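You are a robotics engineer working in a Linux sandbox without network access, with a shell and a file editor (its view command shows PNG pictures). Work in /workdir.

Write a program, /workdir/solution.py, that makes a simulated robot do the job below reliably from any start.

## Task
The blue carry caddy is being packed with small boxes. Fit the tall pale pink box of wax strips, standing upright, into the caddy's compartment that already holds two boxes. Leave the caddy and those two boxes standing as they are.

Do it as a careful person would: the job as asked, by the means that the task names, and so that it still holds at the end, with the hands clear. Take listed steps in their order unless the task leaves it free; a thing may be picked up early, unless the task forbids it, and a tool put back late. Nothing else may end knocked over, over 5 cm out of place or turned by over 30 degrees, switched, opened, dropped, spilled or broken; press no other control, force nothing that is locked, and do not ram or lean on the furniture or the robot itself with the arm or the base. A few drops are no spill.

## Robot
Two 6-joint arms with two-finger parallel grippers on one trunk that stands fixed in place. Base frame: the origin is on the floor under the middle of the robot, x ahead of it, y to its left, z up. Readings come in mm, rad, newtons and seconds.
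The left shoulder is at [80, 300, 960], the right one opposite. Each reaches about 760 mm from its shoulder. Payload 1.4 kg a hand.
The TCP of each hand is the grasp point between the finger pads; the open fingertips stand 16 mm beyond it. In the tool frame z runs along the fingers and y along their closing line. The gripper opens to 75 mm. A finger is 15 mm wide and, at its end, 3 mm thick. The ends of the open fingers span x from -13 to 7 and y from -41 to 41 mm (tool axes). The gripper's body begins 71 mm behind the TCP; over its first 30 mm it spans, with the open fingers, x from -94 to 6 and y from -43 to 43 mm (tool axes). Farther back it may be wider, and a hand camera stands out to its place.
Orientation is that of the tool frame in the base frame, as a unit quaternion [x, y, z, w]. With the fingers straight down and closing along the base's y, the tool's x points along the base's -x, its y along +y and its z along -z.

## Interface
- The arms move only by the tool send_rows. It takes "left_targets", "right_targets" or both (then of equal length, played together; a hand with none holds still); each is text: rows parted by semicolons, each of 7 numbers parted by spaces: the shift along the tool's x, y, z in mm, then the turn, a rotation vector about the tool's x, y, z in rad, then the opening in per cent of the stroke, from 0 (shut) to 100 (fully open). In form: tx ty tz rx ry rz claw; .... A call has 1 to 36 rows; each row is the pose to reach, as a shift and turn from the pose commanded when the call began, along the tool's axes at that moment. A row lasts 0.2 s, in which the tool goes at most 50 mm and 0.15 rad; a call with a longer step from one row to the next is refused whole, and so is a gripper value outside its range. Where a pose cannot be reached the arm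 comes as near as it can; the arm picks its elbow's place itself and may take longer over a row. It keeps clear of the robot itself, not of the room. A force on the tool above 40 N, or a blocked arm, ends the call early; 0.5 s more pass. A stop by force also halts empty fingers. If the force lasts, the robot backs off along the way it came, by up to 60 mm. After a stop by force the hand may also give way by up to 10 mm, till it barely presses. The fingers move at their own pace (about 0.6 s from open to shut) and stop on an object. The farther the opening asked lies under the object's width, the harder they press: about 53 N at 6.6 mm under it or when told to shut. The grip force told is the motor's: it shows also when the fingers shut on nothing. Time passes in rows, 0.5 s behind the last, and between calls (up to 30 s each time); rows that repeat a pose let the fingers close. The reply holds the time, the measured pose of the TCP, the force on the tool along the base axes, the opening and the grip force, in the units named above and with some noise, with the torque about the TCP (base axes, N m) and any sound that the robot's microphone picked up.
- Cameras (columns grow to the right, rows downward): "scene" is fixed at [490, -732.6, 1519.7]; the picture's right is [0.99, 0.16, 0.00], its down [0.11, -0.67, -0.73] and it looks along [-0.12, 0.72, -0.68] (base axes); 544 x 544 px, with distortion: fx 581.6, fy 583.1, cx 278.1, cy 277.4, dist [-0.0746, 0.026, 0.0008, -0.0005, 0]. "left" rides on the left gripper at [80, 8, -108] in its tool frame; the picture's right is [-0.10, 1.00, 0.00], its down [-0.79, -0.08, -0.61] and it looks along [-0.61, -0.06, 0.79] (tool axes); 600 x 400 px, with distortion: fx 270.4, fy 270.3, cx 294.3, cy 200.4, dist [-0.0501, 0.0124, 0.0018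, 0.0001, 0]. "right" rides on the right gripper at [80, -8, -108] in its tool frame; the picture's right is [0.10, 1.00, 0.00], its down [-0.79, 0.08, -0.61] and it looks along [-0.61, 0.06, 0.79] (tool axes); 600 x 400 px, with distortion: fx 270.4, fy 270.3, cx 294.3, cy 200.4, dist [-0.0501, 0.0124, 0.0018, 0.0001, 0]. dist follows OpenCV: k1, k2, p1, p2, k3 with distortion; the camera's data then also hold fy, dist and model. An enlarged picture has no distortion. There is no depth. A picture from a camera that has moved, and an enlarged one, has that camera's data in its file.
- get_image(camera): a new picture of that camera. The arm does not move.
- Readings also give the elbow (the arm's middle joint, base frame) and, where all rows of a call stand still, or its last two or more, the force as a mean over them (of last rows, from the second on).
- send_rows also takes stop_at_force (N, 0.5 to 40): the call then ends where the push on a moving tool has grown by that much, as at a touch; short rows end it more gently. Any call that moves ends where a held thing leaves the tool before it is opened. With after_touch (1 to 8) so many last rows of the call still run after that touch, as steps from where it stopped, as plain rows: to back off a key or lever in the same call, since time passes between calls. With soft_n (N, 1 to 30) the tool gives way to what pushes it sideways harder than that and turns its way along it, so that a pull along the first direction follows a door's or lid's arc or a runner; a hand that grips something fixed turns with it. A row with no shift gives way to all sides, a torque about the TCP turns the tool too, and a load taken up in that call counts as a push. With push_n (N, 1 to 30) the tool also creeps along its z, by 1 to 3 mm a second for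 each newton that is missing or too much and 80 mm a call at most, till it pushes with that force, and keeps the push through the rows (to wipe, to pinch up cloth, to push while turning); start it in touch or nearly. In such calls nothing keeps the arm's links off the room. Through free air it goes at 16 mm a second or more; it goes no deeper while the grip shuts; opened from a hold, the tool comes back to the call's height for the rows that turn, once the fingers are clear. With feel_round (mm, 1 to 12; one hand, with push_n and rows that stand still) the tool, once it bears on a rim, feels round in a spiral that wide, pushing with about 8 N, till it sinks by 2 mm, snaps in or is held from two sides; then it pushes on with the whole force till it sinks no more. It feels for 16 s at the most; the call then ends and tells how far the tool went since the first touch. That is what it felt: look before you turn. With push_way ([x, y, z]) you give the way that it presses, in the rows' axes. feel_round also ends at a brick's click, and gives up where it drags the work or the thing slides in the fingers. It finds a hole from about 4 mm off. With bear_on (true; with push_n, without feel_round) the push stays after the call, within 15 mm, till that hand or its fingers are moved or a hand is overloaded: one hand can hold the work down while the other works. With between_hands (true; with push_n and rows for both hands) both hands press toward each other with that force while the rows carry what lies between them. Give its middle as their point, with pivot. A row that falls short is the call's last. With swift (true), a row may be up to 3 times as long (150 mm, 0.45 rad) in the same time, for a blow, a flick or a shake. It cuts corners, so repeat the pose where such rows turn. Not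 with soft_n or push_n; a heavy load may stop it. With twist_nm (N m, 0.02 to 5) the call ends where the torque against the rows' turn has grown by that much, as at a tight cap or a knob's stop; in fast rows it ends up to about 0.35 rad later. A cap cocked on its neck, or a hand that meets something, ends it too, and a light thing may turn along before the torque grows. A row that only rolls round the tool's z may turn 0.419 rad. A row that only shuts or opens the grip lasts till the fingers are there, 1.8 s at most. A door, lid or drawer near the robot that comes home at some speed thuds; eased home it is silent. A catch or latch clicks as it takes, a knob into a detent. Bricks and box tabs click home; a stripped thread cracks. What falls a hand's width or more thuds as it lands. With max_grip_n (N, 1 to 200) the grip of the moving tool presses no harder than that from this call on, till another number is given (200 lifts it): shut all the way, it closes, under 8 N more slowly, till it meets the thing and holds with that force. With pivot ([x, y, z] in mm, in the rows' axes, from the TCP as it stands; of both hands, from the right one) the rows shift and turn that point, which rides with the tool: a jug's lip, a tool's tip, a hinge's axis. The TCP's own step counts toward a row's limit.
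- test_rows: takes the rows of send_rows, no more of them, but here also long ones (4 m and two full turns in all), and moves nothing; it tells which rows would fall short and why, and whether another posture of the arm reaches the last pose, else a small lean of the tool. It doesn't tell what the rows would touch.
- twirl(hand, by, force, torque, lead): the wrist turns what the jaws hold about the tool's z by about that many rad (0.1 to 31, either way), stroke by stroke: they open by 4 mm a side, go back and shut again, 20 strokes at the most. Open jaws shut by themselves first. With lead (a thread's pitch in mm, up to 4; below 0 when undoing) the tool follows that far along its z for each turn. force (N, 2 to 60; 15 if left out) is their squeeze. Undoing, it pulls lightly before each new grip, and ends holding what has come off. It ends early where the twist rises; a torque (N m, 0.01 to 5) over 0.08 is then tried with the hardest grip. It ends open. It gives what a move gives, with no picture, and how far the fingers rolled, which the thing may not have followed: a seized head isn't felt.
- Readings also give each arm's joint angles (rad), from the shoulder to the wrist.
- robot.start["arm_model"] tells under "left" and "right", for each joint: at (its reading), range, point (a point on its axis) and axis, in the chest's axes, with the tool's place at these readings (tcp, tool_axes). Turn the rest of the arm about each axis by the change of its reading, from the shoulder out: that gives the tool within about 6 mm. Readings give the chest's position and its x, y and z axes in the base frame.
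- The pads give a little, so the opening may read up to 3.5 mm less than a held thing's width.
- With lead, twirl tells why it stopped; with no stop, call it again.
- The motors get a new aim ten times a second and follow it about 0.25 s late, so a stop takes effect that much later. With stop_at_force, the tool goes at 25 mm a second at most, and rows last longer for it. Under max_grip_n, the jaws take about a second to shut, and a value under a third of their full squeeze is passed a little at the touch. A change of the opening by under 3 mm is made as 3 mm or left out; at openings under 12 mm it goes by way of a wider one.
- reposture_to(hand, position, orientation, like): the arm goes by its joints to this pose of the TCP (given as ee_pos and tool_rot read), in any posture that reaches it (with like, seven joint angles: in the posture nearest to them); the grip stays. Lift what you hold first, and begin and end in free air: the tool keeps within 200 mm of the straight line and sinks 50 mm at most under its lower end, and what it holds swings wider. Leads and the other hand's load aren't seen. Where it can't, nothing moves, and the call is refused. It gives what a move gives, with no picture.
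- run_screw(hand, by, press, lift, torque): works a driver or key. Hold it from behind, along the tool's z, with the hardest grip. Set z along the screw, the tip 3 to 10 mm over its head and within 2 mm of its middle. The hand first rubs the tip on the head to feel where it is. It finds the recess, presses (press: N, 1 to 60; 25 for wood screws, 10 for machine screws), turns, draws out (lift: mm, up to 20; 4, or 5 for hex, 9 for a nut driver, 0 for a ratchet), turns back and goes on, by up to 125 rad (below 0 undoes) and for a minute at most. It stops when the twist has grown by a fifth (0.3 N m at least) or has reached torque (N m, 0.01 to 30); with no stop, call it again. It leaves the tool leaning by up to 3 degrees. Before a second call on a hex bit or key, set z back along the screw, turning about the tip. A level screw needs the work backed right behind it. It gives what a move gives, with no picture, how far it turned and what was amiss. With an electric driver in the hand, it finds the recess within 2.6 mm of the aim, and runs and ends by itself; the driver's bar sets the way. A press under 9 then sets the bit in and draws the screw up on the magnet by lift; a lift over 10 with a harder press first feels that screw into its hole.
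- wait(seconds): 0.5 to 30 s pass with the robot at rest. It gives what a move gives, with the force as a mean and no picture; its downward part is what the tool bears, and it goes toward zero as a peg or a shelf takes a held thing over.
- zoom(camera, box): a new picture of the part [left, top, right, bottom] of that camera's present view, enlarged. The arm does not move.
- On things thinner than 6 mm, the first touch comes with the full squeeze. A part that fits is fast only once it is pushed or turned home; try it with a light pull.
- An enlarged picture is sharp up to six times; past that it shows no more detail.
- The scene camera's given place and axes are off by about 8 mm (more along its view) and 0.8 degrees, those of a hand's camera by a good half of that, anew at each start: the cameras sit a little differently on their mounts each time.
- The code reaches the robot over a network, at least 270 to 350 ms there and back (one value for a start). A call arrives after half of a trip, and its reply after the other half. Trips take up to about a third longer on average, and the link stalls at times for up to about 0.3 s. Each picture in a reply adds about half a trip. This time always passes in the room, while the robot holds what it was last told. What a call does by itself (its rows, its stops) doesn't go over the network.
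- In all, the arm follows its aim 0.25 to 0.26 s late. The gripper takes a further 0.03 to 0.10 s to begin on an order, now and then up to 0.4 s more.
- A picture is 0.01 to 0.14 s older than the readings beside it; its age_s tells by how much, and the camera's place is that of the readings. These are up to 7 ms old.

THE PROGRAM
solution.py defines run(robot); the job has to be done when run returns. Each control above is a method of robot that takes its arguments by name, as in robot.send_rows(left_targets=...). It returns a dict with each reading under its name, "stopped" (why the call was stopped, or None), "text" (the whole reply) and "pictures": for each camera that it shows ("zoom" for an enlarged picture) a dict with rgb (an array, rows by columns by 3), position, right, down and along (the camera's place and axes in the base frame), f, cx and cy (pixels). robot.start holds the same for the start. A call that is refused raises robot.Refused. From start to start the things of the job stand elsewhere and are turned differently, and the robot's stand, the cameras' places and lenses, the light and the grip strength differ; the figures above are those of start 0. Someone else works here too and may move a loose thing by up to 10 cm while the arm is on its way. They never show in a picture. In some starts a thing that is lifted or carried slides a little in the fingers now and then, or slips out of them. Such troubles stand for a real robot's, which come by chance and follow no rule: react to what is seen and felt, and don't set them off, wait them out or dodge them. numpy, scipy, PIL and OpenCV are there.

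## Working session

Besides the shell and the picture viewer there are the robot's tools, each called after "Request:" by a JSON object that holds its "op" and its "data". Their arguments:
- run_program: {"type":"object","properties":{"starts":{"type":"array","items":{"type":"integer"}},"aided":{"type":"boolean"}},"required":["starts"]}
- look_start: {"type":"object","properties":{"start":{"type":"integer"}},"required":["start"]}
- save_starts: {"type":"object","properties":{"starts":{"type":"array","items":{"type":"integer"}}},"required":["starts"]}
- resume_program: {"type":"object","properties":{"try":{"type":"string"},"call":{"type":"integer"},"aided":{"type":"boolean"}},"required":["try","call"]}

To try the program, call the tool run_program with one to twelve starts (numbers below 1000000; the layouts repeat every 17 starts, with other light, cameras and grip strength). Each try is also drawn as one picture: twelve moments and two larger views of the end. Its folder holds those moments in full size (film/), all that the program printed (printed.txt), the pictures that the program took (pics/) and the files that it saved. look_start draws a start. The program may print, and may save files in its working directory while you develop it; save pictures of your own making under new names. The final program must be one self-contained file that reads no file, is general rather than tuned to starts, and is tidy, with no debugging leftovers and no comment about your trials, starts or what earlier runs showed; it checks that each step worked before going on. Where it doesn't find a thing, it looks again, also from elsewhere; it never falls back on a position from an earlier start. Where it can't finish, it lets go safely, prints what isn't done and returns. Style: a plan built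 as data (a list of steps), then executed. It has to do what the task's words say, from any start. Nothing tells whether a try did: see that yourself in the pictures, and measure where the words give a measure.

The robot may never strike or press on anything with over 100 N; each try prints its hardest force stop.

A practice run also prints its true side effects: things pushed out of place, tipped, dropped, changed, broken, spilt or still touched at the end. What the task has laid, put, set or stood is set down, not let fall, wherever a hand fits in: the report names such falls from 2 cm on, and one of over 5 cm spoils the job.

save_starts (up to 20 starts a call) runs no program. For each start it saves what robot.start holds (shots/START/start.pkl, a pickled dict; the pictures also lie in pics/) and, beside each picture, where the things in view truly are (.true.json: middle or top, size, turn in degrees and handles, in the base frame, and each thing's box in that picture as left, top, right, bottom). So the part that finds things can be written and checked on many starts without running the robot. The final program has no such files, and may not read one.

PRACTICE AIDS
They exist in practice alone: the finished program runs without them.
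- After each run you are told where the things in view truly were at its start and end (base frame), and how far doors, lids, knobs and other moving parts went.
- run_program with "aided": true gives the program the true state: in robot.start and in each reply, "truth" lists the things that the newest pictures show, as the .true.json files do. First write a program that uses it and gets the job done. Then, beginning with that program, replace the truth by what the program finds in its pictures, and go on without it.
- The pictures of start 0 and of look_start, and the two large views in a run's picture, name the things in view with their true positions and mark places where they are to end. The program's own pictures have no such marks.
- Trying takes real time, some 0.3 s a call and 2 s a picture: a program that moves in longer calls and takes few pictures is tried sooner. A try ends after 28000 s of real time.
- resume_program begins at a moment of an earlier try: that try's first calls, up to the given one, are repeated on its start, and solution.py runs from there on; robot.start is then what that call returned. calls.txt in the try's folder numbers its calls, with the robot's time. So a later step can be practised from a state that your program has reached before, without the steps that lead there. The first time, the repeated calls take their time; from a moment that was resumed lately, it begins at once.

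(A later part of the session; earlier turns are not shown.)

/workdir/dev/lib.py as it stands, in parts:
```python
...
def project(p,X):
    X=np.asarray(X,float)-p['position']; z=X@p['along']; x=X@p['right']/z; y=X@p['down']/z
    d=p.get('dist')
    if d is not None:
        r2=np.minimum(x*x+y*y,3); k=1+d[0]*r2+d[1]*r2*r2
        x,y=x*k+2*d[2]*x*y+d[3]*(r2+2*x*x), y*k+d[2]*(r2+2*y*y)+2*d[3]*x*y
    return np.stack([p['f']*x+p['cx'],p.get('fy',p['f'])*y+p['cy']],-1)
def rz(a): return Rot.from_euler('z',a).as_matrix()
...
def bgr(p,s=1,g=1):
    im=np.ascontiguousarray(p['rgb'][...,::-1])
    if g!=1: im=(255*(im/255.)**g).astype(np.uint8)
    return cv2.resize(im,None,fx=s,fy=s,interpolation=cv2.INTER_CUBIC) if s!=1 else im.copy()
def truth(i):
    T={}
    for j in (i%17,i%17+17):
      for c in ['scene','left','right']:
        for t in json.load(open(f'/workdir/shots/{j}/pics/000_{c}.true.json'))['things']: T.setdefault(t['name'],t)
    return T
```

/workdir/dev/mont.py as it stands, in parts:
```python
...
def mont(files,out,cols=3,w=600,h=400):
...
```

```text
left cmd [ 270  230 1130] err [ 0.4  1.  -0.5] [ 0.1 -0.   0.4] None [-1.0, 1.3, -2.5] [0.288, -0.321, 0.0, 1.499, 1.445, 1.501, -0.122]
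right cmd [ 270 -230 1130] err [ 0.4 -0.4 -3.2] [-0.3  0.7 -0.7] None [0.7, -1.1, -2.7] [0.293, -0.316, 0.0, 1.504, 1.445, 1.506, -0.115]
left cmd [ 330  150 1130] err [-2.2  3.  -1.1] [0.3 0.7 0.4] None [-0.9, 2.0, -1.8] [0.436, -0.094, 0.0, 1.361, 1.304, 1.377, -0.283]
right cmd [ 330 -200 1130] err [-3.3 -1.4 -2.1] [-0.2  0.4  0.4] None [-2.2, -2.0, -2.7] [0.377, -0.192, 0.0, 1.452, 1.281, 1.634, 0.089]
left cmd [ 270  230 1130] err [-0.9 -0.8  0.6] [ 0.2  0.1 -0.6] None [-0.7, -2.0, 2.4] [0.255, -0.559, 0.0, 1.738, 1.187, 1.438, -0.14]
right cmd [ 347. -160. 1120.] err [ 0.8 -1.1  0.2] [-0.1  0.6 -0.6] None [2.5, 0.7, 3.1] [0.415, -0.405, 0.0, 1.836, 0.763, 1.489, -0.054]

start 13: the program ran to its end; ended at 15 s after 12 calls; force stops 0; side effects: none; picture: runs/004_start13/film.png
truly, at the start (base frame, mm): wax strips box middle [548.0, 89.0, 917.0], turned 27.0 degrees; tumble dryer start button middle [312.0, -315.0, 760.0], slid to -0.0 (shut 0.0, open 2.0); washing machine start button middle [332.0, 325.0, 760.0], slid to -0.0 (shut 0.0, open 2.0); tumble dryer power button middle [312.0, -210.0, 760.0], slid to -0.0 (shut 0.0, open 2.0); washing machine power button middle [332.0, 430.0, 760.0], slid to -0.0 (shut 0.0, open 2.0); spray bottle middle [520.0, 450.0, 985.0], turned -90.0 degrees; tumble dryer water tank middle [386.0, 128.0, 768.0], slid to 0.0 (shut 0.0, open 200.0); cotton buds box middle [541.0, -340.0, 896.0], turned -90.0 degrees; tumble dryer program dial middle [304.0, -55.0, 776.0], turned to 0.0 degrees (shut 0.0, open 315.0); cotton buds box middle [541.0, -120.0, 896.0], turned -90.0 degrees; carry caddy middle [600.0, -230.0, 955.0], turned -90.0 degrees; washing machine program dial middle [324.0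, 585.0, 776.0], turned to 0.0 degrees (shut 0.0, open 315.0); contact lenses box middle [653.0, 50.0, 875.0], turned -90.0 degrees
truly, at the end (base frame, mm): wax strips box middle [548.0, 89.0, 917.0], turned 27.0 degrees; cotton buds box middle [541.0, -340.0, 896.0], turned -90.0 degrees; carry caddy middle [600.0, -230.0, 955.0], turned -90.0 degrees; cotton buds box middle [541.0, -120.0, 896.0], turned -90.0 degrees; spray bottle trigger middle [520.0, 487.0, 1075.0], turned to -0.0 degrees (shut 0.0, open 20.0); spray bottle middle [520.0, 450.0, 985.0], turned -90.0 degrees; tumble dryer water tank middle [386.0, 128.0, 768.0], slid to 0.0 (shut 0.0, open 200.0); tumble dryer start button middle [312.0, -315.0, 760.0], slid to -0.0 (shut 0.0, open 2.0); tumble dryer power button middle [312.0, -210.0, 760.0], slid to -0.0 (shut 0.0, open 2.0); tumble dryer program dial middle [304.0, -55.0, 776.0], turned to 0.0 degrees (shut 0.0, open 315.0)
truly, parts that move: tumble dryer start button slides from 0 (shut) to 2 (open) mm: -0 at the start, -0 to -0 on the way, -0 at the end; washing machine start button slides from 0 (shut) to 2 (open) mm: -0 at the start, -0 to -0 on the way, -0 at the end; tumble dryer power button slides from 0 (shut) to 2 (open) mm: -0 at the start, -0 to -0 on the way, -0 at the end; washing machine power button slides from 0 (shut) to 2 (open) mm: -0 at the start, -0 to -0 on the way, -0 at the end; tumble dryer water tank slides from 0 (shut) to 200 (open) mm: 0 at the start, 0 to 0 on the way, 0 at the end; tumble dryer program dial turns from 0 (shut) to 315 (open) degrees: 0 at the start, 0 to 0 on the way, 0 at the end; washing machine program dial turns from 0 (shut) to 315 (open) degrees: 0 at the start, 0 to 0 on the way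, 0 at the end; spray bottle trigger turns from 0 (shut) to 20 (open) degrees: -0 at the start, -0 to -0 on the way, -0 at the end
left cmd [ 399.  300. 1005.] err [1.4 0.5 0.4] [ 0.1 -0.8  0. ] None [-4.4, 0.8, -3.1] [-0.005, 0.436, 0.0, 1.187, 1.496, 1.564, -0.005]
right cmd [ 306. -300. 1005.] err [-1.3 -0.3 -4.1] [ 0.1  0.7 -0.2] None [-0.6, 0.0, -3.0] [-0.007, 0.073, 0.0, 1.669, 1.41, 1.562, -0.01]
left cmd [ 270  300 1080] err [ 1.5  0.4 -0.2] [ 0.1 -0.1  0.2] None [1.6, 0.3, 3.1] [-0.002, -0.298, 0.0, 1.667, 1.421, 1.573, 0.002]
right cmd [ 270 -300 1080] err [ 0.7  0.4 -3.1] [0.2 0.7 0. ] None [0.2, 0.7, -3.2] [-0.002, -0.295, 0.0, 1.676, 1.422, 1.566, -0.002]
left cmd [ 270  230 1130] err [ 0.2  1.8 -4.4] [0.2 0.3 0.9] None [0.9, 1.0, -2.2] [0.288, -0.326, 0.0, 1.518, 1.436, 1.506, -0.115]
right cmd [ 270 -230 1130] err [ 1.9 -1.9 -2.8] [-0.1  0.3 -0.9] None [-0.1, -0.6, -1.9] [0.283, -0.318, 0.0, 1.506, 1.44, 1.499, -0.12]
left cmd [ 330  150 1130] err [-2.   2.5 -1.9] [0.4 0.3 0.8] None [-1.8, 1.1, -2.1] [0.442, -0.101, 0.0, 1.374, 1.293, 1.388, -0.276]
right cmd [ 330 -200 1130] err [-3.3 -1.4 -2.3] [-0.2  0.6  0.2] None [0.9, 0.3, 1.1] [0.377, -0.188, 0.0, 1.45, 1.283, 1.634, 0.093]
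left cmd [ 270  230 1130] err [-0.1 -1.7 -1.9] [ 0.3  0.2 -0.7] None [0.4, -1.1, 3.3] [0.258, -0.559, 0.0, 1.751, 1.178, 1.442, -0.136]
right cmd [ 450. -270. 1120.] err [-1.7  0.3  2.7] [ 0.  -0.2 -0.6] None [-0.1, 0.5, 1.7] [-0.084, -0.093, 0.0, 1.587, 0.775, 1.091, -0.372]

start 14: the program ran to its end; ended at 16 s after 12 calls; force stops 0; side effects: none; picture: runs/004_start14/film.png
truly, at the start (base frame, mm): wax strips box middle [415.0, 255.0, 917.0], turned 148.0 degrees; caddy top [414.0, -70.0, 854.0], turned -90.0 degrees; washing machine start button middle [332.0, 375.0, 760.0], slid to -0.0 (shut 0.0, open 2.0); washing machine power button middle [332.0, 480.0, 760.0], slid to -0.0 (shut 0.0, open 2.0); spray bottle middle [520.0, 500.0, 985.0], turned -90.0 degrees; tumble dryer start button middle [312.0, -265.0, 760.0], slid to -0.0 (shut 0.0, open 2.0); cotton buds box middle [414.0, -180.0, 896.0], turned -90.0 degrees; contact lenses box middle [526.0, 210.0, 875.0], turned -90.0 degrees; tumble dryer water tank middle [386.0, 178.0, 768.0], slid to 0.0 (shut 0.0, open 200.0); washing machine program dial middle [324.0, 635.0, 776.0], turned to 0.0 degrees (shut 0.0, open 315.0); spray bottle trigger middle [520.0, 537.0, 1075.0], turned to -0.0 degrees (shut 0.0, open 20.0); tumble dryer power button middle [312.0, -160.0, 760.0], slid to -0.0 (shut 0.0, open 2.0); carry caddy middle [473.0, -70.0, 955.0], turned -90.0 degrees; cotton buds box middle [414.0, 40.0, 896.0], turned -90.0 degrees; squeegee middle [600.0, 750.0, 862.0], turned -90.0 degrees; tumble dryer program dial middle [304.0, -5.0, 776.0], turned to 0.0 degrees (shut 0.0, open 315.0)
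truly, at the end (base frame, mm): wax strips box middle [415.0, 255.0, 917.0], turned 148.0 degrees; caddy top [414.0, -70.0, 854.0], turned -90.0 degrees; cotton buds box middle [414.0, -180.0, 896.0], turned -90.0 degrees; carry caddy middle [473.0, -70.0, 955.0], turned -90.0 degrees; cotton buds box middle [414.0, 40.0, 896.0], turned -90.0 degrees; contact lenses box middle [526.0, 210.0, 875.0], turned -90.0 degrees; tumble dryer program dial middle [304.0, -5.0, 776.0], turned to 0.0 degrees (shut 0.0, open 315.0); tumble dryer power button middle [312.0, -160.0, 760.0], slid to -0.0 (shut 0.0, open 2.0); tumble dryer water tank middle [386.0, 178.0, 768.0], slid to 0.0 (shut 0.0, open 200.0); tumble dryer start button middle [312.0, -265.0, 760.0], slid to -0.0 (shut 0.0, open 2.0); spray bottle trigger middle [520.0, 538.0, 1075.0], turned to -0.0 degrees (shut 0.0, open 20.0); spray bottle middle [519.0, 502.0, 985.0], turned -92.0 degrees; washing machine power button middle [332.0, 480.0, 760.0], slid to -0.0 (shut 0.0, open 2.0)
truly, parts that move: washing machine start button slides from 0 (shut) to 2 (open) mm: -0 at the start, -0 to -0 on the way, -0 at the end; washing machine power button slides from 0 (shut) to 2 (open) mm: -0 at the start, -0 to -0 on the way, -0 at the end; tumble dryer start button slides from 0 (shut) to 2 (open) mm: -0 at the start, -0 to -0 on the way, -0 at the end; tumble dryer water tank slides from 0 (shut) to 200 (open) mm: 0 at the start, 0 to 0 on the way, 0 at the end; washing machine program dial turns from 0 (shut) to 315 (open) degrees: 0 at the start, 0 to 0 on the way, 0 at the end; spray bottle trigger turns from 0 (shut) to 20 (open) degrees: -0 at the start, -0 to -0 on the way, -0 at the end; tumble dryer power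 button slides from 0 (shut) to 2 (open) mm: -0 at the start, -0 to -0 on the way, -0 at the end; tumble dryer program dial turns from 0 (shut) to 315 (open) degrees: 0 at the start, 0 to 0 on the way, 0 at the end
left cmd [ 379.  409. 1005.] err [-1.1 -0.4 -0.6] [-0.   0.2  0. ] None [-1.5, -1.4, -1.7] [-0.288, 0.424, 0.0, 1.213, 1.503, 1.578, -0.286]
right cmd [ 377. -407. 1005.] err [-0.4  0.7 -4.1] [ 0.1  0.5 -0.1] None [2.9, -1.2, -0.2] [-0.286, 0.431, 0.0, 1.218, 1.504, 1.571, -0.278]
left cmd [ 270  300 1080] err [ 2.1  0.8 -1.5] [-0.4 -0.1 -0.4] None [1.0, 0.6, 1.3] [-0.01, -0.298, 0.0, 1.672, 1.417, 1.559, -0.014]
right cmd [ 270 -300 1080] err [3.4 0.2 1.5] [ 0.2 -0.7  0. ] None [1.4, -1.0, 0.9] [-0.003, -0.298, 0.0, 1.662, 1.417, 1.566, -0.002]
left cmd [ 270  230 1130] err [ 0.9  1.9 -3.4] [0.  0.4 0.6] None [-1.3, -0.1, -3.1] [0.281, -0.323, 0.0, 1.511, 1.438, 1.497, -0.126]
right cmd [ 270 -230 1130] err [-0.8 -0.8 -1.7] [-0.1  0.1 -0.5] None [-0.9, -2.6, -3.2] [0.293, -0.326, 0.0, 1.508, 1.442, 1.506, -0.117]
left cmd [ 330  150 1130] err [-1.9  3.7 -1.4] [0.3 0.3 0.4] None [-1.0, 1.3, -2.4] [0.436, -0.101, 0.0, 1.37, 1.297, 1.381, -0.283]
right cmd [ 330 -200 1130] err [-1.9 -1.7 -2.1] [-0.3  0.7  0.3] None [-1.7, -1.4, -3.3] [0.375, -0.185, 0.0, 1.447, 1.283, 1.634, 0.087]
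left cmd [ 270  230 1130] err [-1.7  0.  -0.3] [ 0.   0.2 -0.4] None [1.2, -0.8, 2.4] [0.251, -0.564, 0.0, 1.745, 1.187, 1.436, -0.136]
right cmd [ 323. -110. 1120.] err [-0.4  0.2 -0.2] [ 0.1  0.7 -0.3] None [1.5, -0.9, 1.8] [0.677, -0.387, 0.0, 1.827, 0.756, 1.696, 0.099]
```

```bash
cd /workdir; python3 - <<'EOF'
import sys; sys.path.insert(0,'dev')
from lib import *; from mont import mont
ims=[]
for i in [0,3,7,11,14]:
    L=pickle.load(open(f'runs/004_start{i}/log.pkl','rb'))
    for k in [0,1,3,6]: ims.append(bgr(L[k]['pic']))
mont(ims,'pics/m.png',4,450,300)
import glob
f=sorted(glob.glob('runs/004_start14/film/*'))
print(f, cv2.imread(f[0]).shape)
mont(['shots/14/pics/000_left.png','shots/3/pics/000_left.png',cv2.imread('shots/31/pics/000_scene.png')[:200,150:450]],'pics/m1.png',3,500,333)
EOF
```

```text
['runs/004_start14/film/00_0s.png', 'runs/004_start14/film/01_0s.png', 'runs/004_start14/film/02_7s.png', 'runs/004_start14/film/03_7s.png', 'runs/004_start14/film/04_7s.png', 'runs/004_start14/film/05_9s.png', 'runs/004_start14/film/06_9s.png', 'runs/004_start14/film/07_14s.png', 'runs/004_start14/film/08_14s.png', 'runs/004_start14/film/09_14s.png', 'runs/004_start14/film/10_16s.png', 'runs/004_start14/film/11_16s.png'] (400, 640, 3)
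```

View /workdir/pics/m.png

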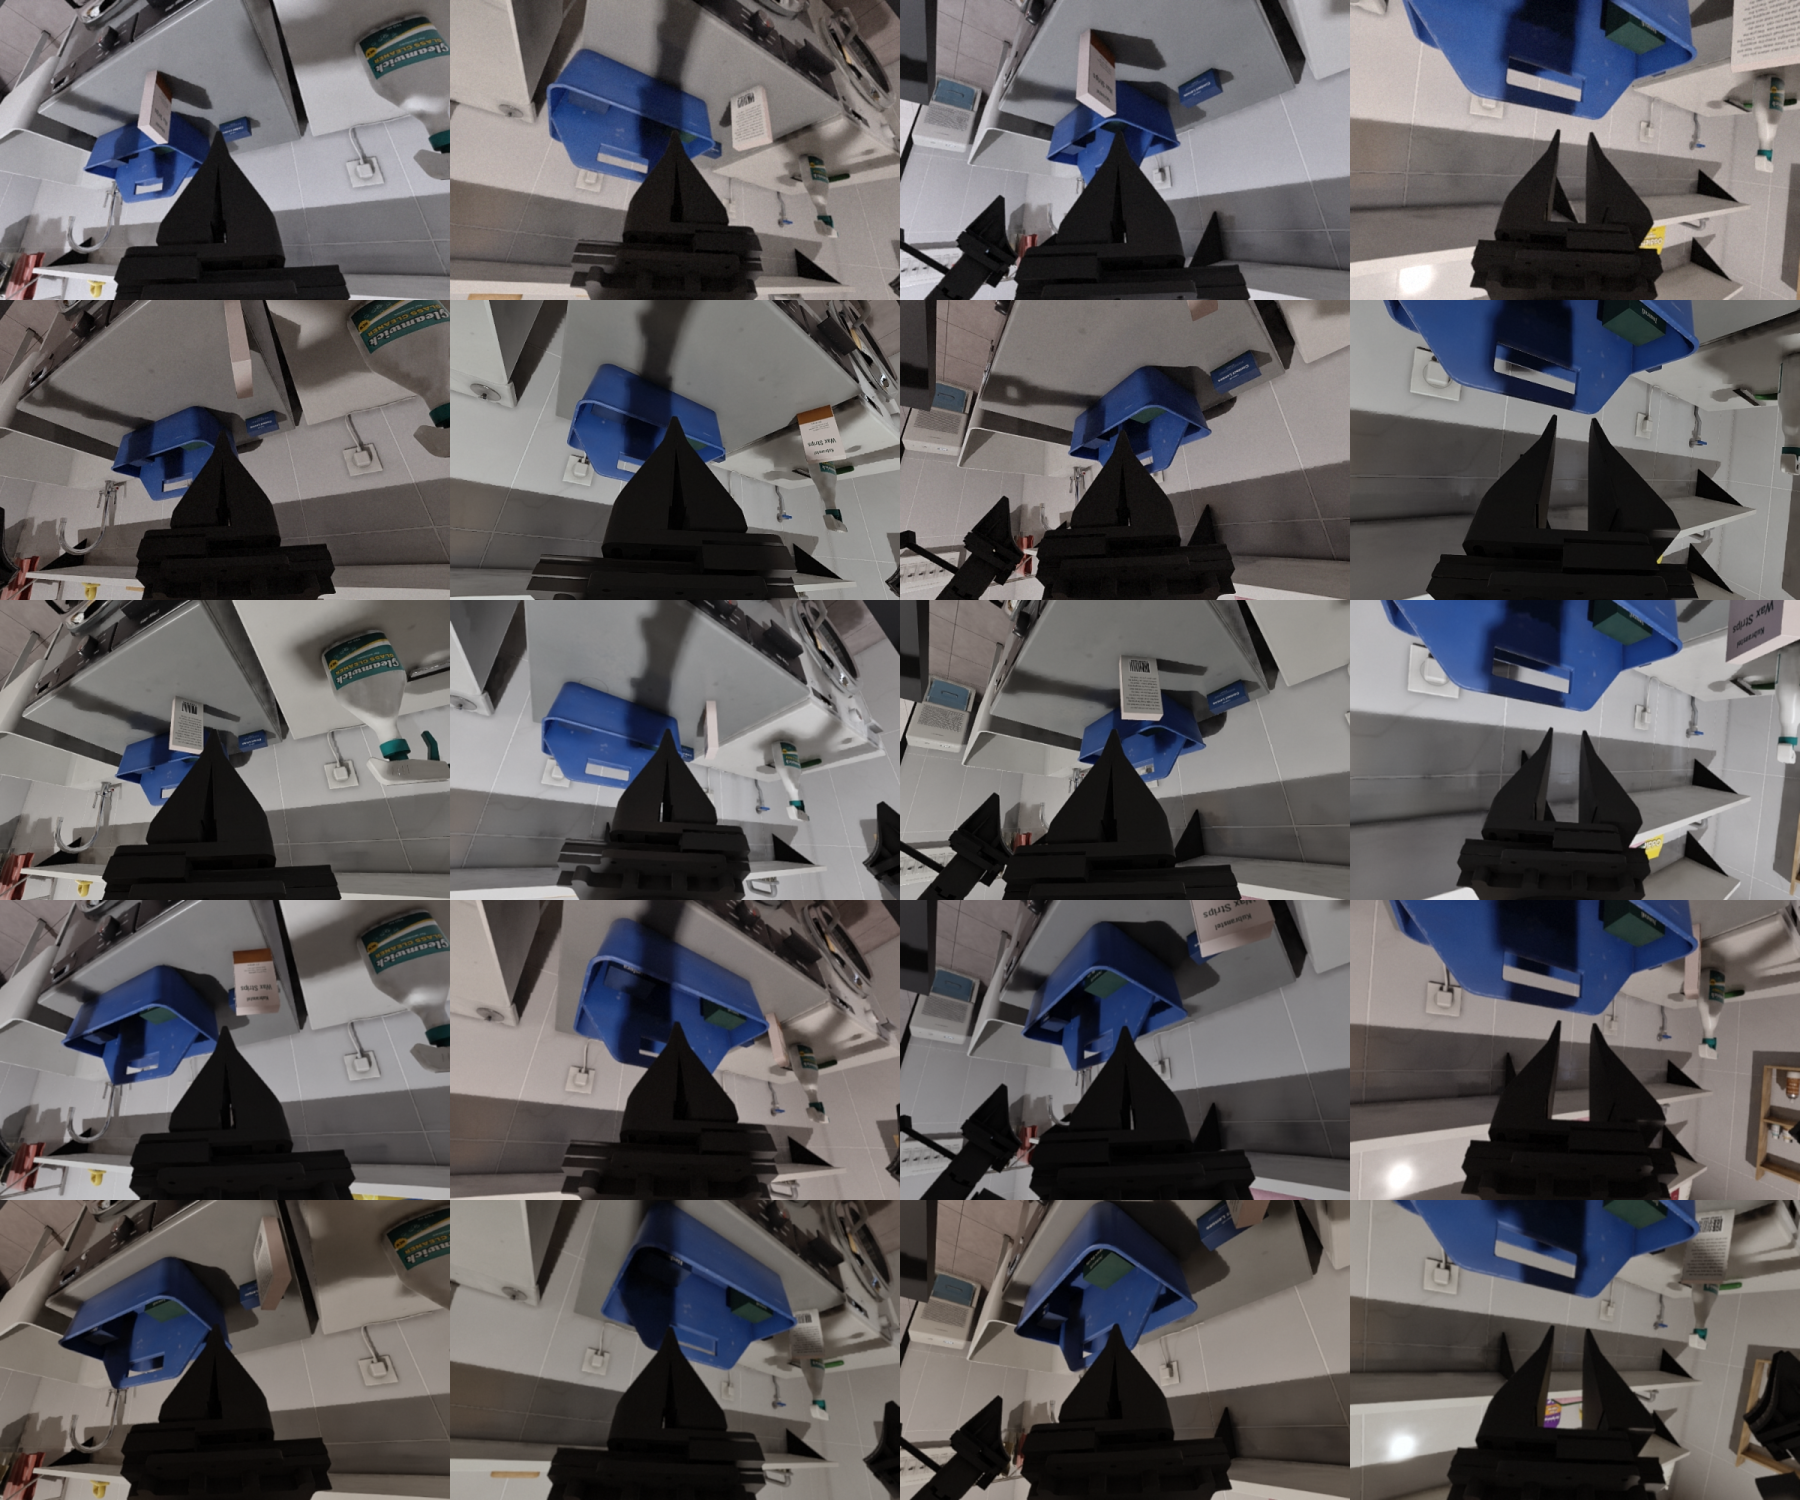

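View /workdir/pics/m1.png

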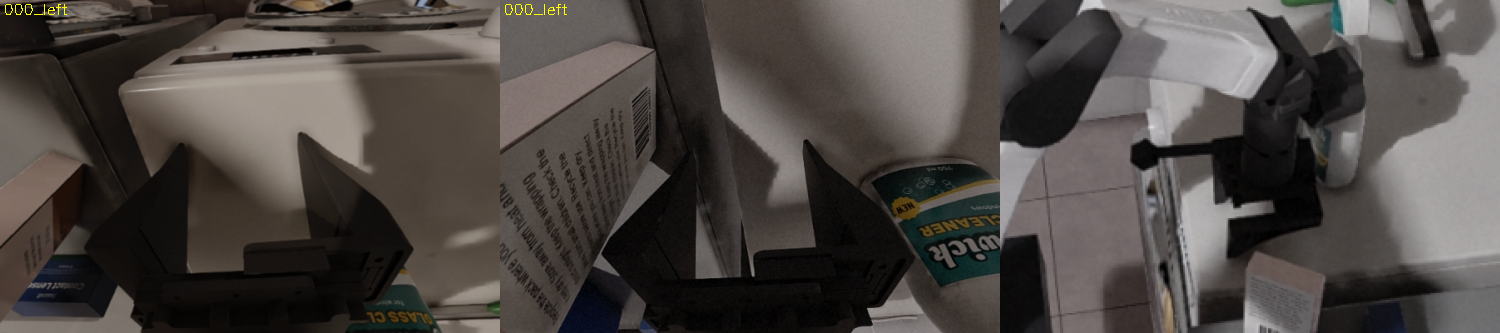

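```bash
cd /workdir; python3 - <<'EOF'
import sys; sys.path.insert(0,'dev')
from lib import *; from mont import mont
ims=[]
for i,k in [(0,1),(3,0),(7,0),(7,1),(11,1),(14,1),(5,2),(13,3)]:
    L=pickle.load(open(f'runs/004_start{i}/log.pkl','rb')); p=L[k]['pic']
    t=truth(i)['wax strips box']; c=project(p,t['centre']).astype(int); x0=np.clip(c[0]-100,0,p['rgb'].shape[1]-200); y0=np.clip(c[1]-100,0,200)
    f=np.log(cv2.GaussianBlur(p['rgb'].astype(np.float32),(0,0),1)+8)
    a=f[...,0]-f[...,1]; m=f[...,2]-f[...,1]
    ok=(f.mean(2)>4.2)&(m<.2); a=a-np.median(a[ok]); m=m-np.median(m[ok])
    g=lambda v: cv2.cvtColor(np.clip(100+v*800,0,255).astype(np.uint8),8)[y0:y0+200,x0:x0+200]
    ims+= [bgr(p)[y0:y0+200,x0:x0+200],g(a),g(m)]
mont(ims,'pics/m.png',6,260,260)
for i in range(6):
    s=pickle.load(open(f'shots/{i}/start.pkl','rb')); R=Rot.from_quat(s['left_tool_rot']).as_matrix(); p=s['pictures']['left']
    print(((p['position']-s['left_ee_pos'])@R).round(1),(p['along']@R).round(3),p['f'],p['cx'],p['cy'])
EOF
```

```text
[  80.3    8.1 -107.8] [-0.609 -0.06   0.791] 270.4 294.3 200.4
[  79.3    8.3 -107.7] [-0.609 -0.059  0.791] 270.4 294.3 200.4
[  79.2    7.8 -107.7] [-0.611 -0.061  0.789] 270.4 294.3 200.4
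[  79.3    7.7 -107.8] [-0.609 -0.059  0.791] 270.4 294.3 200.4
[  79.7    8.6 -107.8] [-0.608 -0.062  0.791] 270.4 294.3 200.4
[  80.2    7.9 -108.1] [-0.609 -0.061  0.791] 270.4 294.3 200.4
```

View /workdir/pics/m.png

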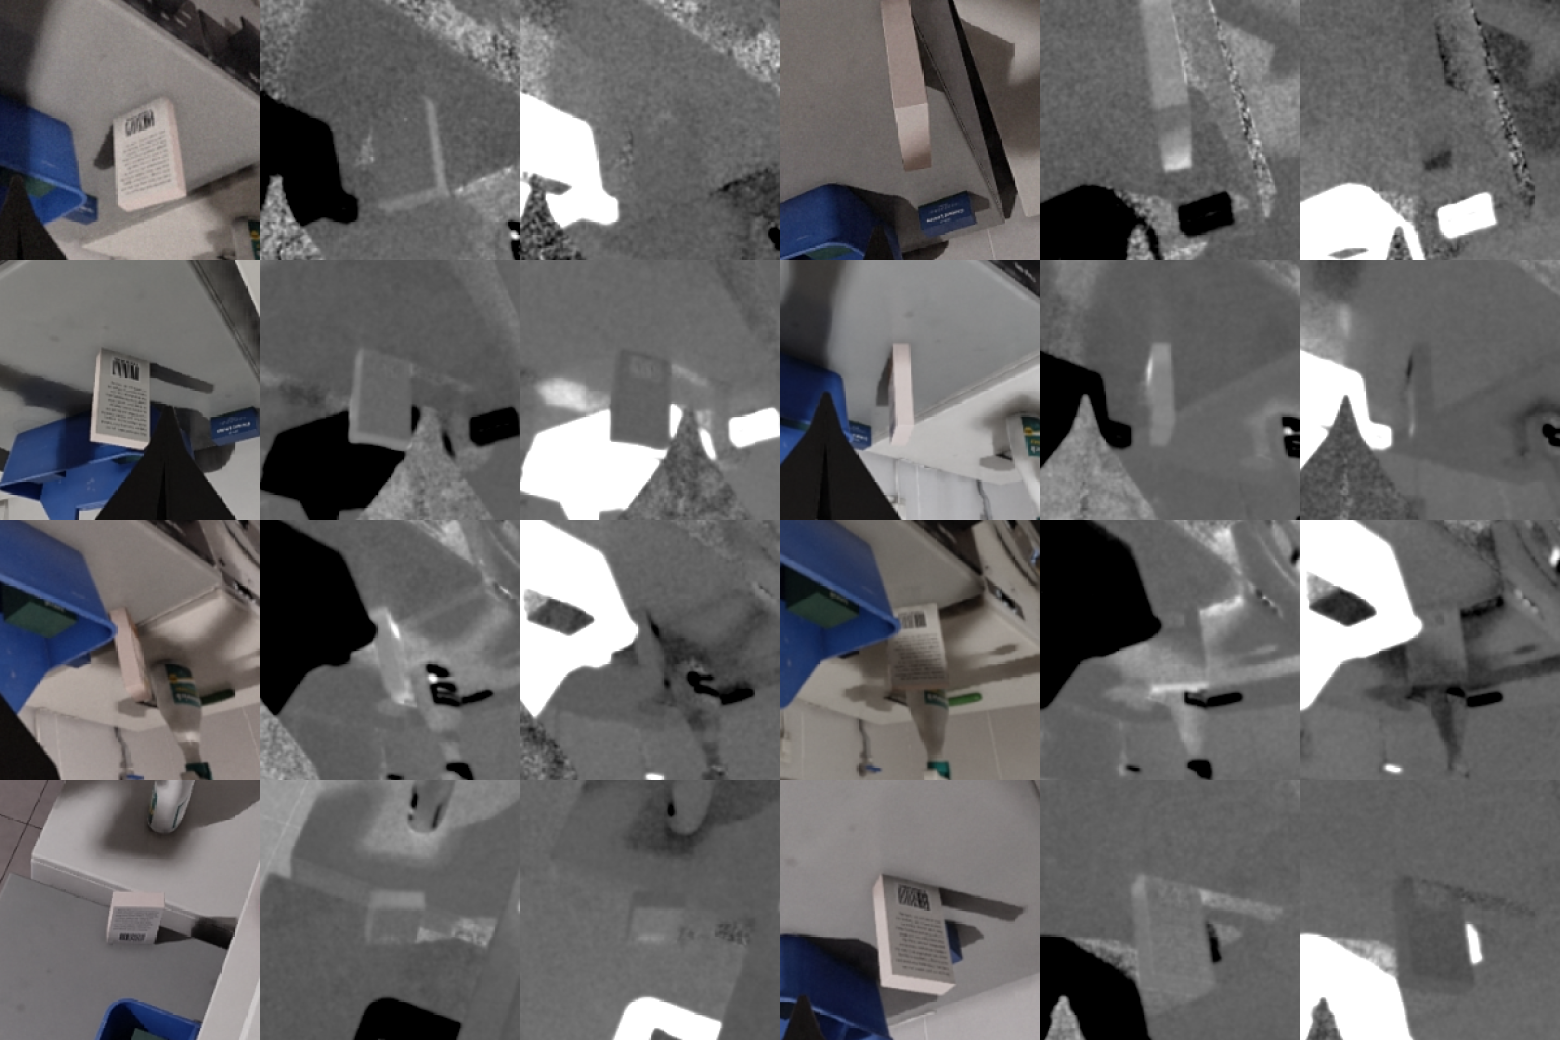

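```bash
cd /workdir; cat > dev/shape.py <<'EOF'
import sys; sys.path.insert(0,'/workdir/dev')
from lib import *; from mont import mont
from scipy.spatial import ConvexHull
def undist(p):
    K=np.array([[p['f'],0,p['cx']],[0,p.get('fy',p['f']),p['cy']],[0,0,1]])
    return (cv2.undistort(p['rgb'],K,np.array(p['dist'])) if 'dist' in p else p['rgb']),K
def ring(L,W,r,z):
    a=np.linspace(0,np.pi/2,6); q=np.c_[L/2-r+r*np.cos(a),W/2-r+r*np.sin(a)]
    q=np.vstack([q*[i,j] for i in(1,-1) for j in(1,-1)]); return np.c_[q,np.full(len(q),z)]
names='Lr Wr rr zr lip inset Lb Wb rb t Lt zt Ls sl s0 s1'.split()
x0=np.array([360,260,35,120,6,5,325,225,25,14,190,210,345,100,160,192.])
def parts(x):
    Lr,Wr,rr,zr,lip,ins,Lb,Wb,rb,t,Lt,zt,Ls,sl,s0,s1=x
    return [np.vstack([ring(Lr,Wr,rr,zr),ring(Lr,Wr,rr,zr-lip)]),np.vstack([ring(Lr-2*ins,Wr-2*ins,rr-ins,zr-lip),ring(Lb,Wb,rb,0)]),
      np.array([[i*l/2,j*t/2,z] for i in(1,-1) for j in(1,-1) for l,z in((Lt,zt),(Ls,zr))])]+[np.array([[i*sl/2,j*t/2,z] for i in(1,-1) for z in (s0,s1)]) for j in (1,-1)]
def sd(uv,q):
    h=q[cv2.convexHull(q.astype(np.float32),returnPoints=False)[:,0]]; e=np.roll(h,-1,0)-h; n=np.c_[e[:,1],-e[:,0]]; n/=np.linalg.norm(n,axis=1)[:,None]+1e-9
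    return (uv@n.T-(h*n).sum(1)).max(1)
def proj(o,P,c):
    X=P@rz(-np.pi/2).T+o['c']; X=(X-o['piv']-c[:3])@Rot.from_rotvec(c[3:]/300).as_matrix()+o['piv']
    q=(X-o['p']['position'])@o['R']@o['K'].T; return q[:,:2]/np.maximum(q[:,2:],10)
def res(o,P,c):
    d=[sd(o['uv'],proj(o,p,c)) for p in P]
    return np.maximum(np.minimum(np.minimum(d[0],d[1]),d[2]),-np.maximum(d[3],d[4]))
O=[]
def add(p,i,piv,sig):
    im,K=undist(p); f=cv2.GaussianBlur(im.astype(np.float32),(0,0),.7)
    b=(f[...,2]-f[...,0])/(f[...,2]+12); m=(b>.3).astype(np.uint8)
    n,l,st,_=cv2.connectedComponentsWithStats(m); m=np.isin(l,[k for k in range(1,n) if st[k,4]>1500]).astype(np.uint8)
    C=np.vstack([c[:,0] for c in cv2.findContours(m,cv2.RETR_LIST,cv2.CHAIN_APPROX_NONE)[0]])[::2]
    C=C[(C[:,0]>5)&(C[:,1]>5)&(C[:,0]<m.shape[1]-6)&(C[:,1]<m.shape[0]-6)]
    g=cv2.GaussianBlur(m.astype(np.float32),(0,0),2); N=-np.c_[cv2.Sobel(g,5,1,0)[C[:,1],C[:,0]],cv2.Sobel(g,5,0,1)[C[:,1],C[:,0]]]; N/=np.linalg.norm(N,axis=1)[:,None]+1e-9
    s=np.arange(-3,3.01,.25); Q=(C[:,None]+s[:,None]*N[:,None]).astype(np.float32); v=cv2.remap(f[...,0].copy(),Q[...,0],Q[...,1],1)
    ok=(v[:,-1]-v[:,0]>35); w=np.maximum(np.diff(v),0)**2; off=(w*(s[1:]-.125)).sum(1)/(w.sum(1)+1e-9)
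    uv=(C+off[:,None]*N)[ok]
    if len(uv)>60: O.append(dict(p=p,K=K,uv=uv,c=np.r_[truth(i)['carry caddy']['centre'][:2],850],piv=np.array(piv),R=np.c_[p['right'],p['down'],p['along']],sig=np.array(sig),im=im,x=np.zeros(6),i=i))
for i in [0,1,3,5,7,8,10,11,13,14]:
    for e in pickle.load(open(f'runs/004_start{i}/log.pkl','rb')):
        if e['cam']=='scene': add(e['pic'],i,e['pic']['position'],[6]*3+[3]*3)
        else: add(e['pic'],i,e['read'][e['cam']+'_ee_pos'],[8]*3+[13]*3)
x=x0.copy()
for it,sc in enumerate([30,30,20,12,8,5,3,2,1.5,1,1,1,.8,.8,.8,.8,.8,.8]):
    P=parts(x); Pd=[parts(x+.1*e) for e in np.eye(len(x))] if it>4 else []; H=np.eye(len(x))/15**2; g=(x0-x)/15**2; B=[]
    for k in (0,1,11): H[k,k]+=1; g[k]+=x0[k]-x[k]
    for o in O:
        r=res(o,P,o['x']); w=1/(1+(r/sc)**2)**2/4; o['r']=r
        Jc=np.array([res(o,P,o['x']+.05*e)-r for e in np.eye(6)]).T/.05
        Js=np.array([res(o,q,o['x'])-r for q in Pd]).T/.1 if Pd else np.zeros((len(r),len(x)))
        A=np.linalg.inv(Jc.T*w@Jc+np.diag(1/o['sig']**2)); a=-Jc.T*w@r-o['x']/o['sig']**2; C=Js.T*w@Jc
        H+=Js.T*w@Js-C@A@C.T; g+=-Js.T*w@r-C@A@a; B.append((A,a,C))
    dx=np.linalg.solve(H,g); x+=dx
    for o,(A,a,C) in zip(O,B): o['x']+=A@(a-C.T@dx)
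print(dict(zip(names,x.round(1).tolist())))
for o in O[:21]: print(o['i'],o['x'][:3].round(1),np.degrees(o['x'][3:]/300).round(1),(abs(o['r'])<1).mean().round(2))
ims=[]
for o in [O[k] for k in (1,6,11,25,46,48)]:
    im=cv2.resize(o['im'][...,::-1],None,fx=2,fy=2)
    for p in parts(x): cv2.polylines(im,[cv2.convexHull(((proj(o,p,o['x'])*2+.5)*16).astype(np.int32))],True,(0,255,0),1,16,4)
    c=(o['uv'].mean(0)*2).astype(int); a=np.clip(c-[300,200],0,None); ims.append(im[a[1]:a[1]+400,a[0]:a[0]+600])
mont(ims,'pics/m.png')
EOF
time python3 dev/shape.py
```

```text
{'Lr': 358.8, 'Wr': 259.9, 'rr': 34.7, 'zr': 114.8, 'lip': 1.5, 'inset': 4.5, 'Lb': 323.1, 'Wb': 223.3, 'rb': 26.8, 't': 7.0, 'Lt': 199.6, 'zt': 208.3, 'Ls': 349.7, 'sl': 121.0, 's0': 163.9, 's1': 186.0}
0 [-0.3 -1.7 -4.7] [0.1 2.2 0.9] 0.72
0 [-6.5 -9.8  2.6] [-4.   1.4 -1.7] 0.87
0 [ 3.9 -6.2 -2.4] [-0.5  0.   0.1] 0.71
0 [ 0.9 -1.9 -5. ] [0.7 2.4 0.9] 0.46
0 [-7.4 -9.   0.8] [-3.7  1.3 -1.6] 0.78
0 [ 0.9 -3.8 -6.2] [-0.1  2.3  0.2] 0.66
0 [-5.9 -7.2 -8.9] [-2.3  2.5 -2.1] 0.86
1 [-1.6 -2.1  1.1] [ 2.1 -0.8 -4.8] 0.71
1 [-2.5 -5.9 -3.2] [-4.8  0.4  1. ] 0.94
1 [1.6 2.4 0.2] [ 0.2 -0.2  0.2] 0.4
1 [ 0.8 -2.   0.1] [ 2.2 -1.7 -4.5] 0.46
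1 [-1.8 -4.9 -4.9] [-4.8  0.2  0.9] 0.91
1 [-1.9 -2.6  0. ] [ 3.3 -1.4 -4.5] 0.65
1 [  1.4  -0.6 -10.3] [-4.3  0.3 -0.3] 0.9
3 [-8.2  5.3 -0.4] [1.3 0.7 0.1] 0.84
3 [12.7  3.8 -2.9] [-2.2  0.8  1. ] 0.9
3 [0.1 0.6 4.5] [-0.9 -0.2  0.1] 0.66
3 [-7.2  5.5 -1.5] [1.8 0.6 0.4] 0.62
3 [13.4  1.4 -2.3] [-2.5  0.8  1.1] 0.91
3 [-9.2  3.3 -4.2] [1.2 0.8 0. ] 0.85
3 [12.2  6.2 -0.6] [-2.4  0.8  0.7] 0.73
real	0m10.969s
user	0m10.466s
sys	0m0.485s
```

View /workdir/pics/m.png

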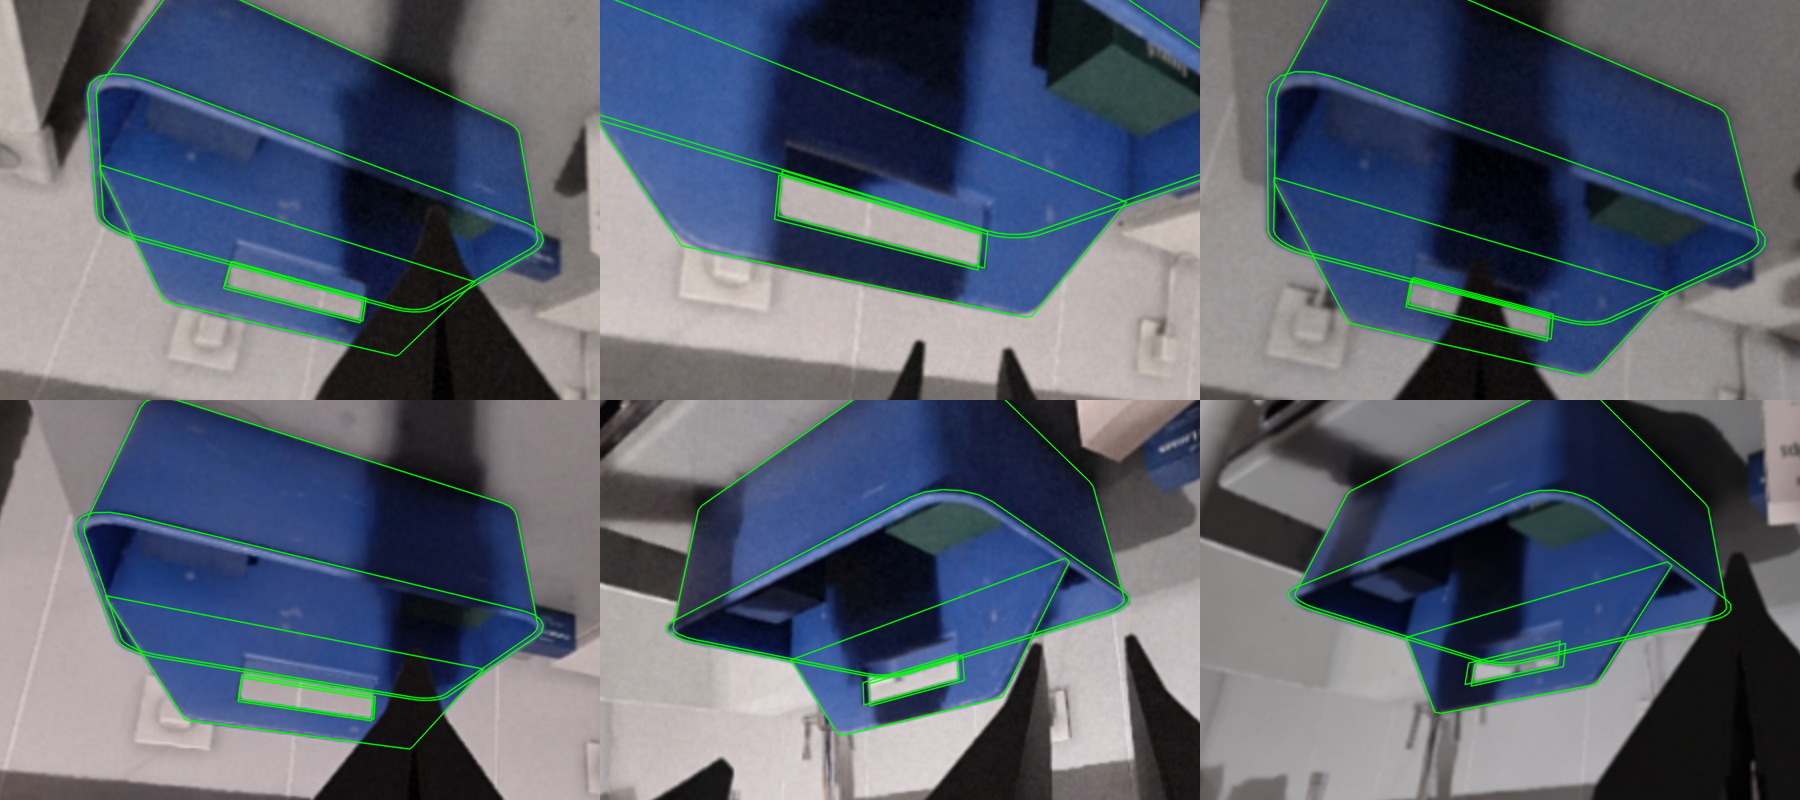

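```bash
cd /workdir; sed -i 's/return np.maximum(np.minimum(np.minimum(d\[0\],d\[1\]),d\[2\]),-np.maximum(d\[3\],d\[4\]))/return np.minimum(np.minimum(d[0],d[1]),np.maximum(d[2],-np.maximum(d[3],d[4])))/; s/x0=np.array(.*/x0=np.array([360,260,35,115,4,5,323,223,27,10,200,210,350,120,150,186.])/; s/^for o in O\[:21\].*//' dev/shape.py; python3 dev/shape.py; python3 - <<'EOF'
import sys; sys.path.insert(0,'dev')
from lib import *; from mont import mont
ims=[]
for cam,idx in (('left',[0,3,5]),):
  for name,get in (('open',lambda i:[pickle.load(open(f'shots/{j}/start.pkl','rb'))['pictures'][cam] for j in i]),):
    P=get(range(34)); m=np.mean([cv2.cvtColor(p['rgb'],7)<np.percentile(p['rgb'],85)*.42 for p in P],0); ims.append(cv2.cvtColor((m*255).astype(np.uint8),8))
for k in (0,5,1,6):
    P=[pickle.load(open(f'runs/004_start{i}/log.pkl','rb'))[k]['pic'] for i in [0,1,3,5,7,8,10,11,13,14]]
    m=np.mean([p['rgb'].max(2)<55 for p in P],0); ims.append(cv2.cvtColor((m*255).astype(np.uint8),8))
ims.append(cv2.imread('shots/13/pics/000_scene.png')[250:430,90:360])
ims[-1]=(255*(ims[-1]/255)**.5).astype(np.uint8)
mont(ims,'pics/m.png')
EOF
```

```text
{'Lr': 359.0, 'Wr': 259.7, 'rr': 34.5, 'zr': 114.9, 'lip': 1.6, 'inset': 4.5, 'Lb': 323.7, 'Wb': 223.2, 'rb': 27.1, 't': 6.8, 'Lt': 199.6, 'zt': 208.5, 'Ls': 350.0, 'sl': 121.0, 's0': 147.7, 's1': 186.1}
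```

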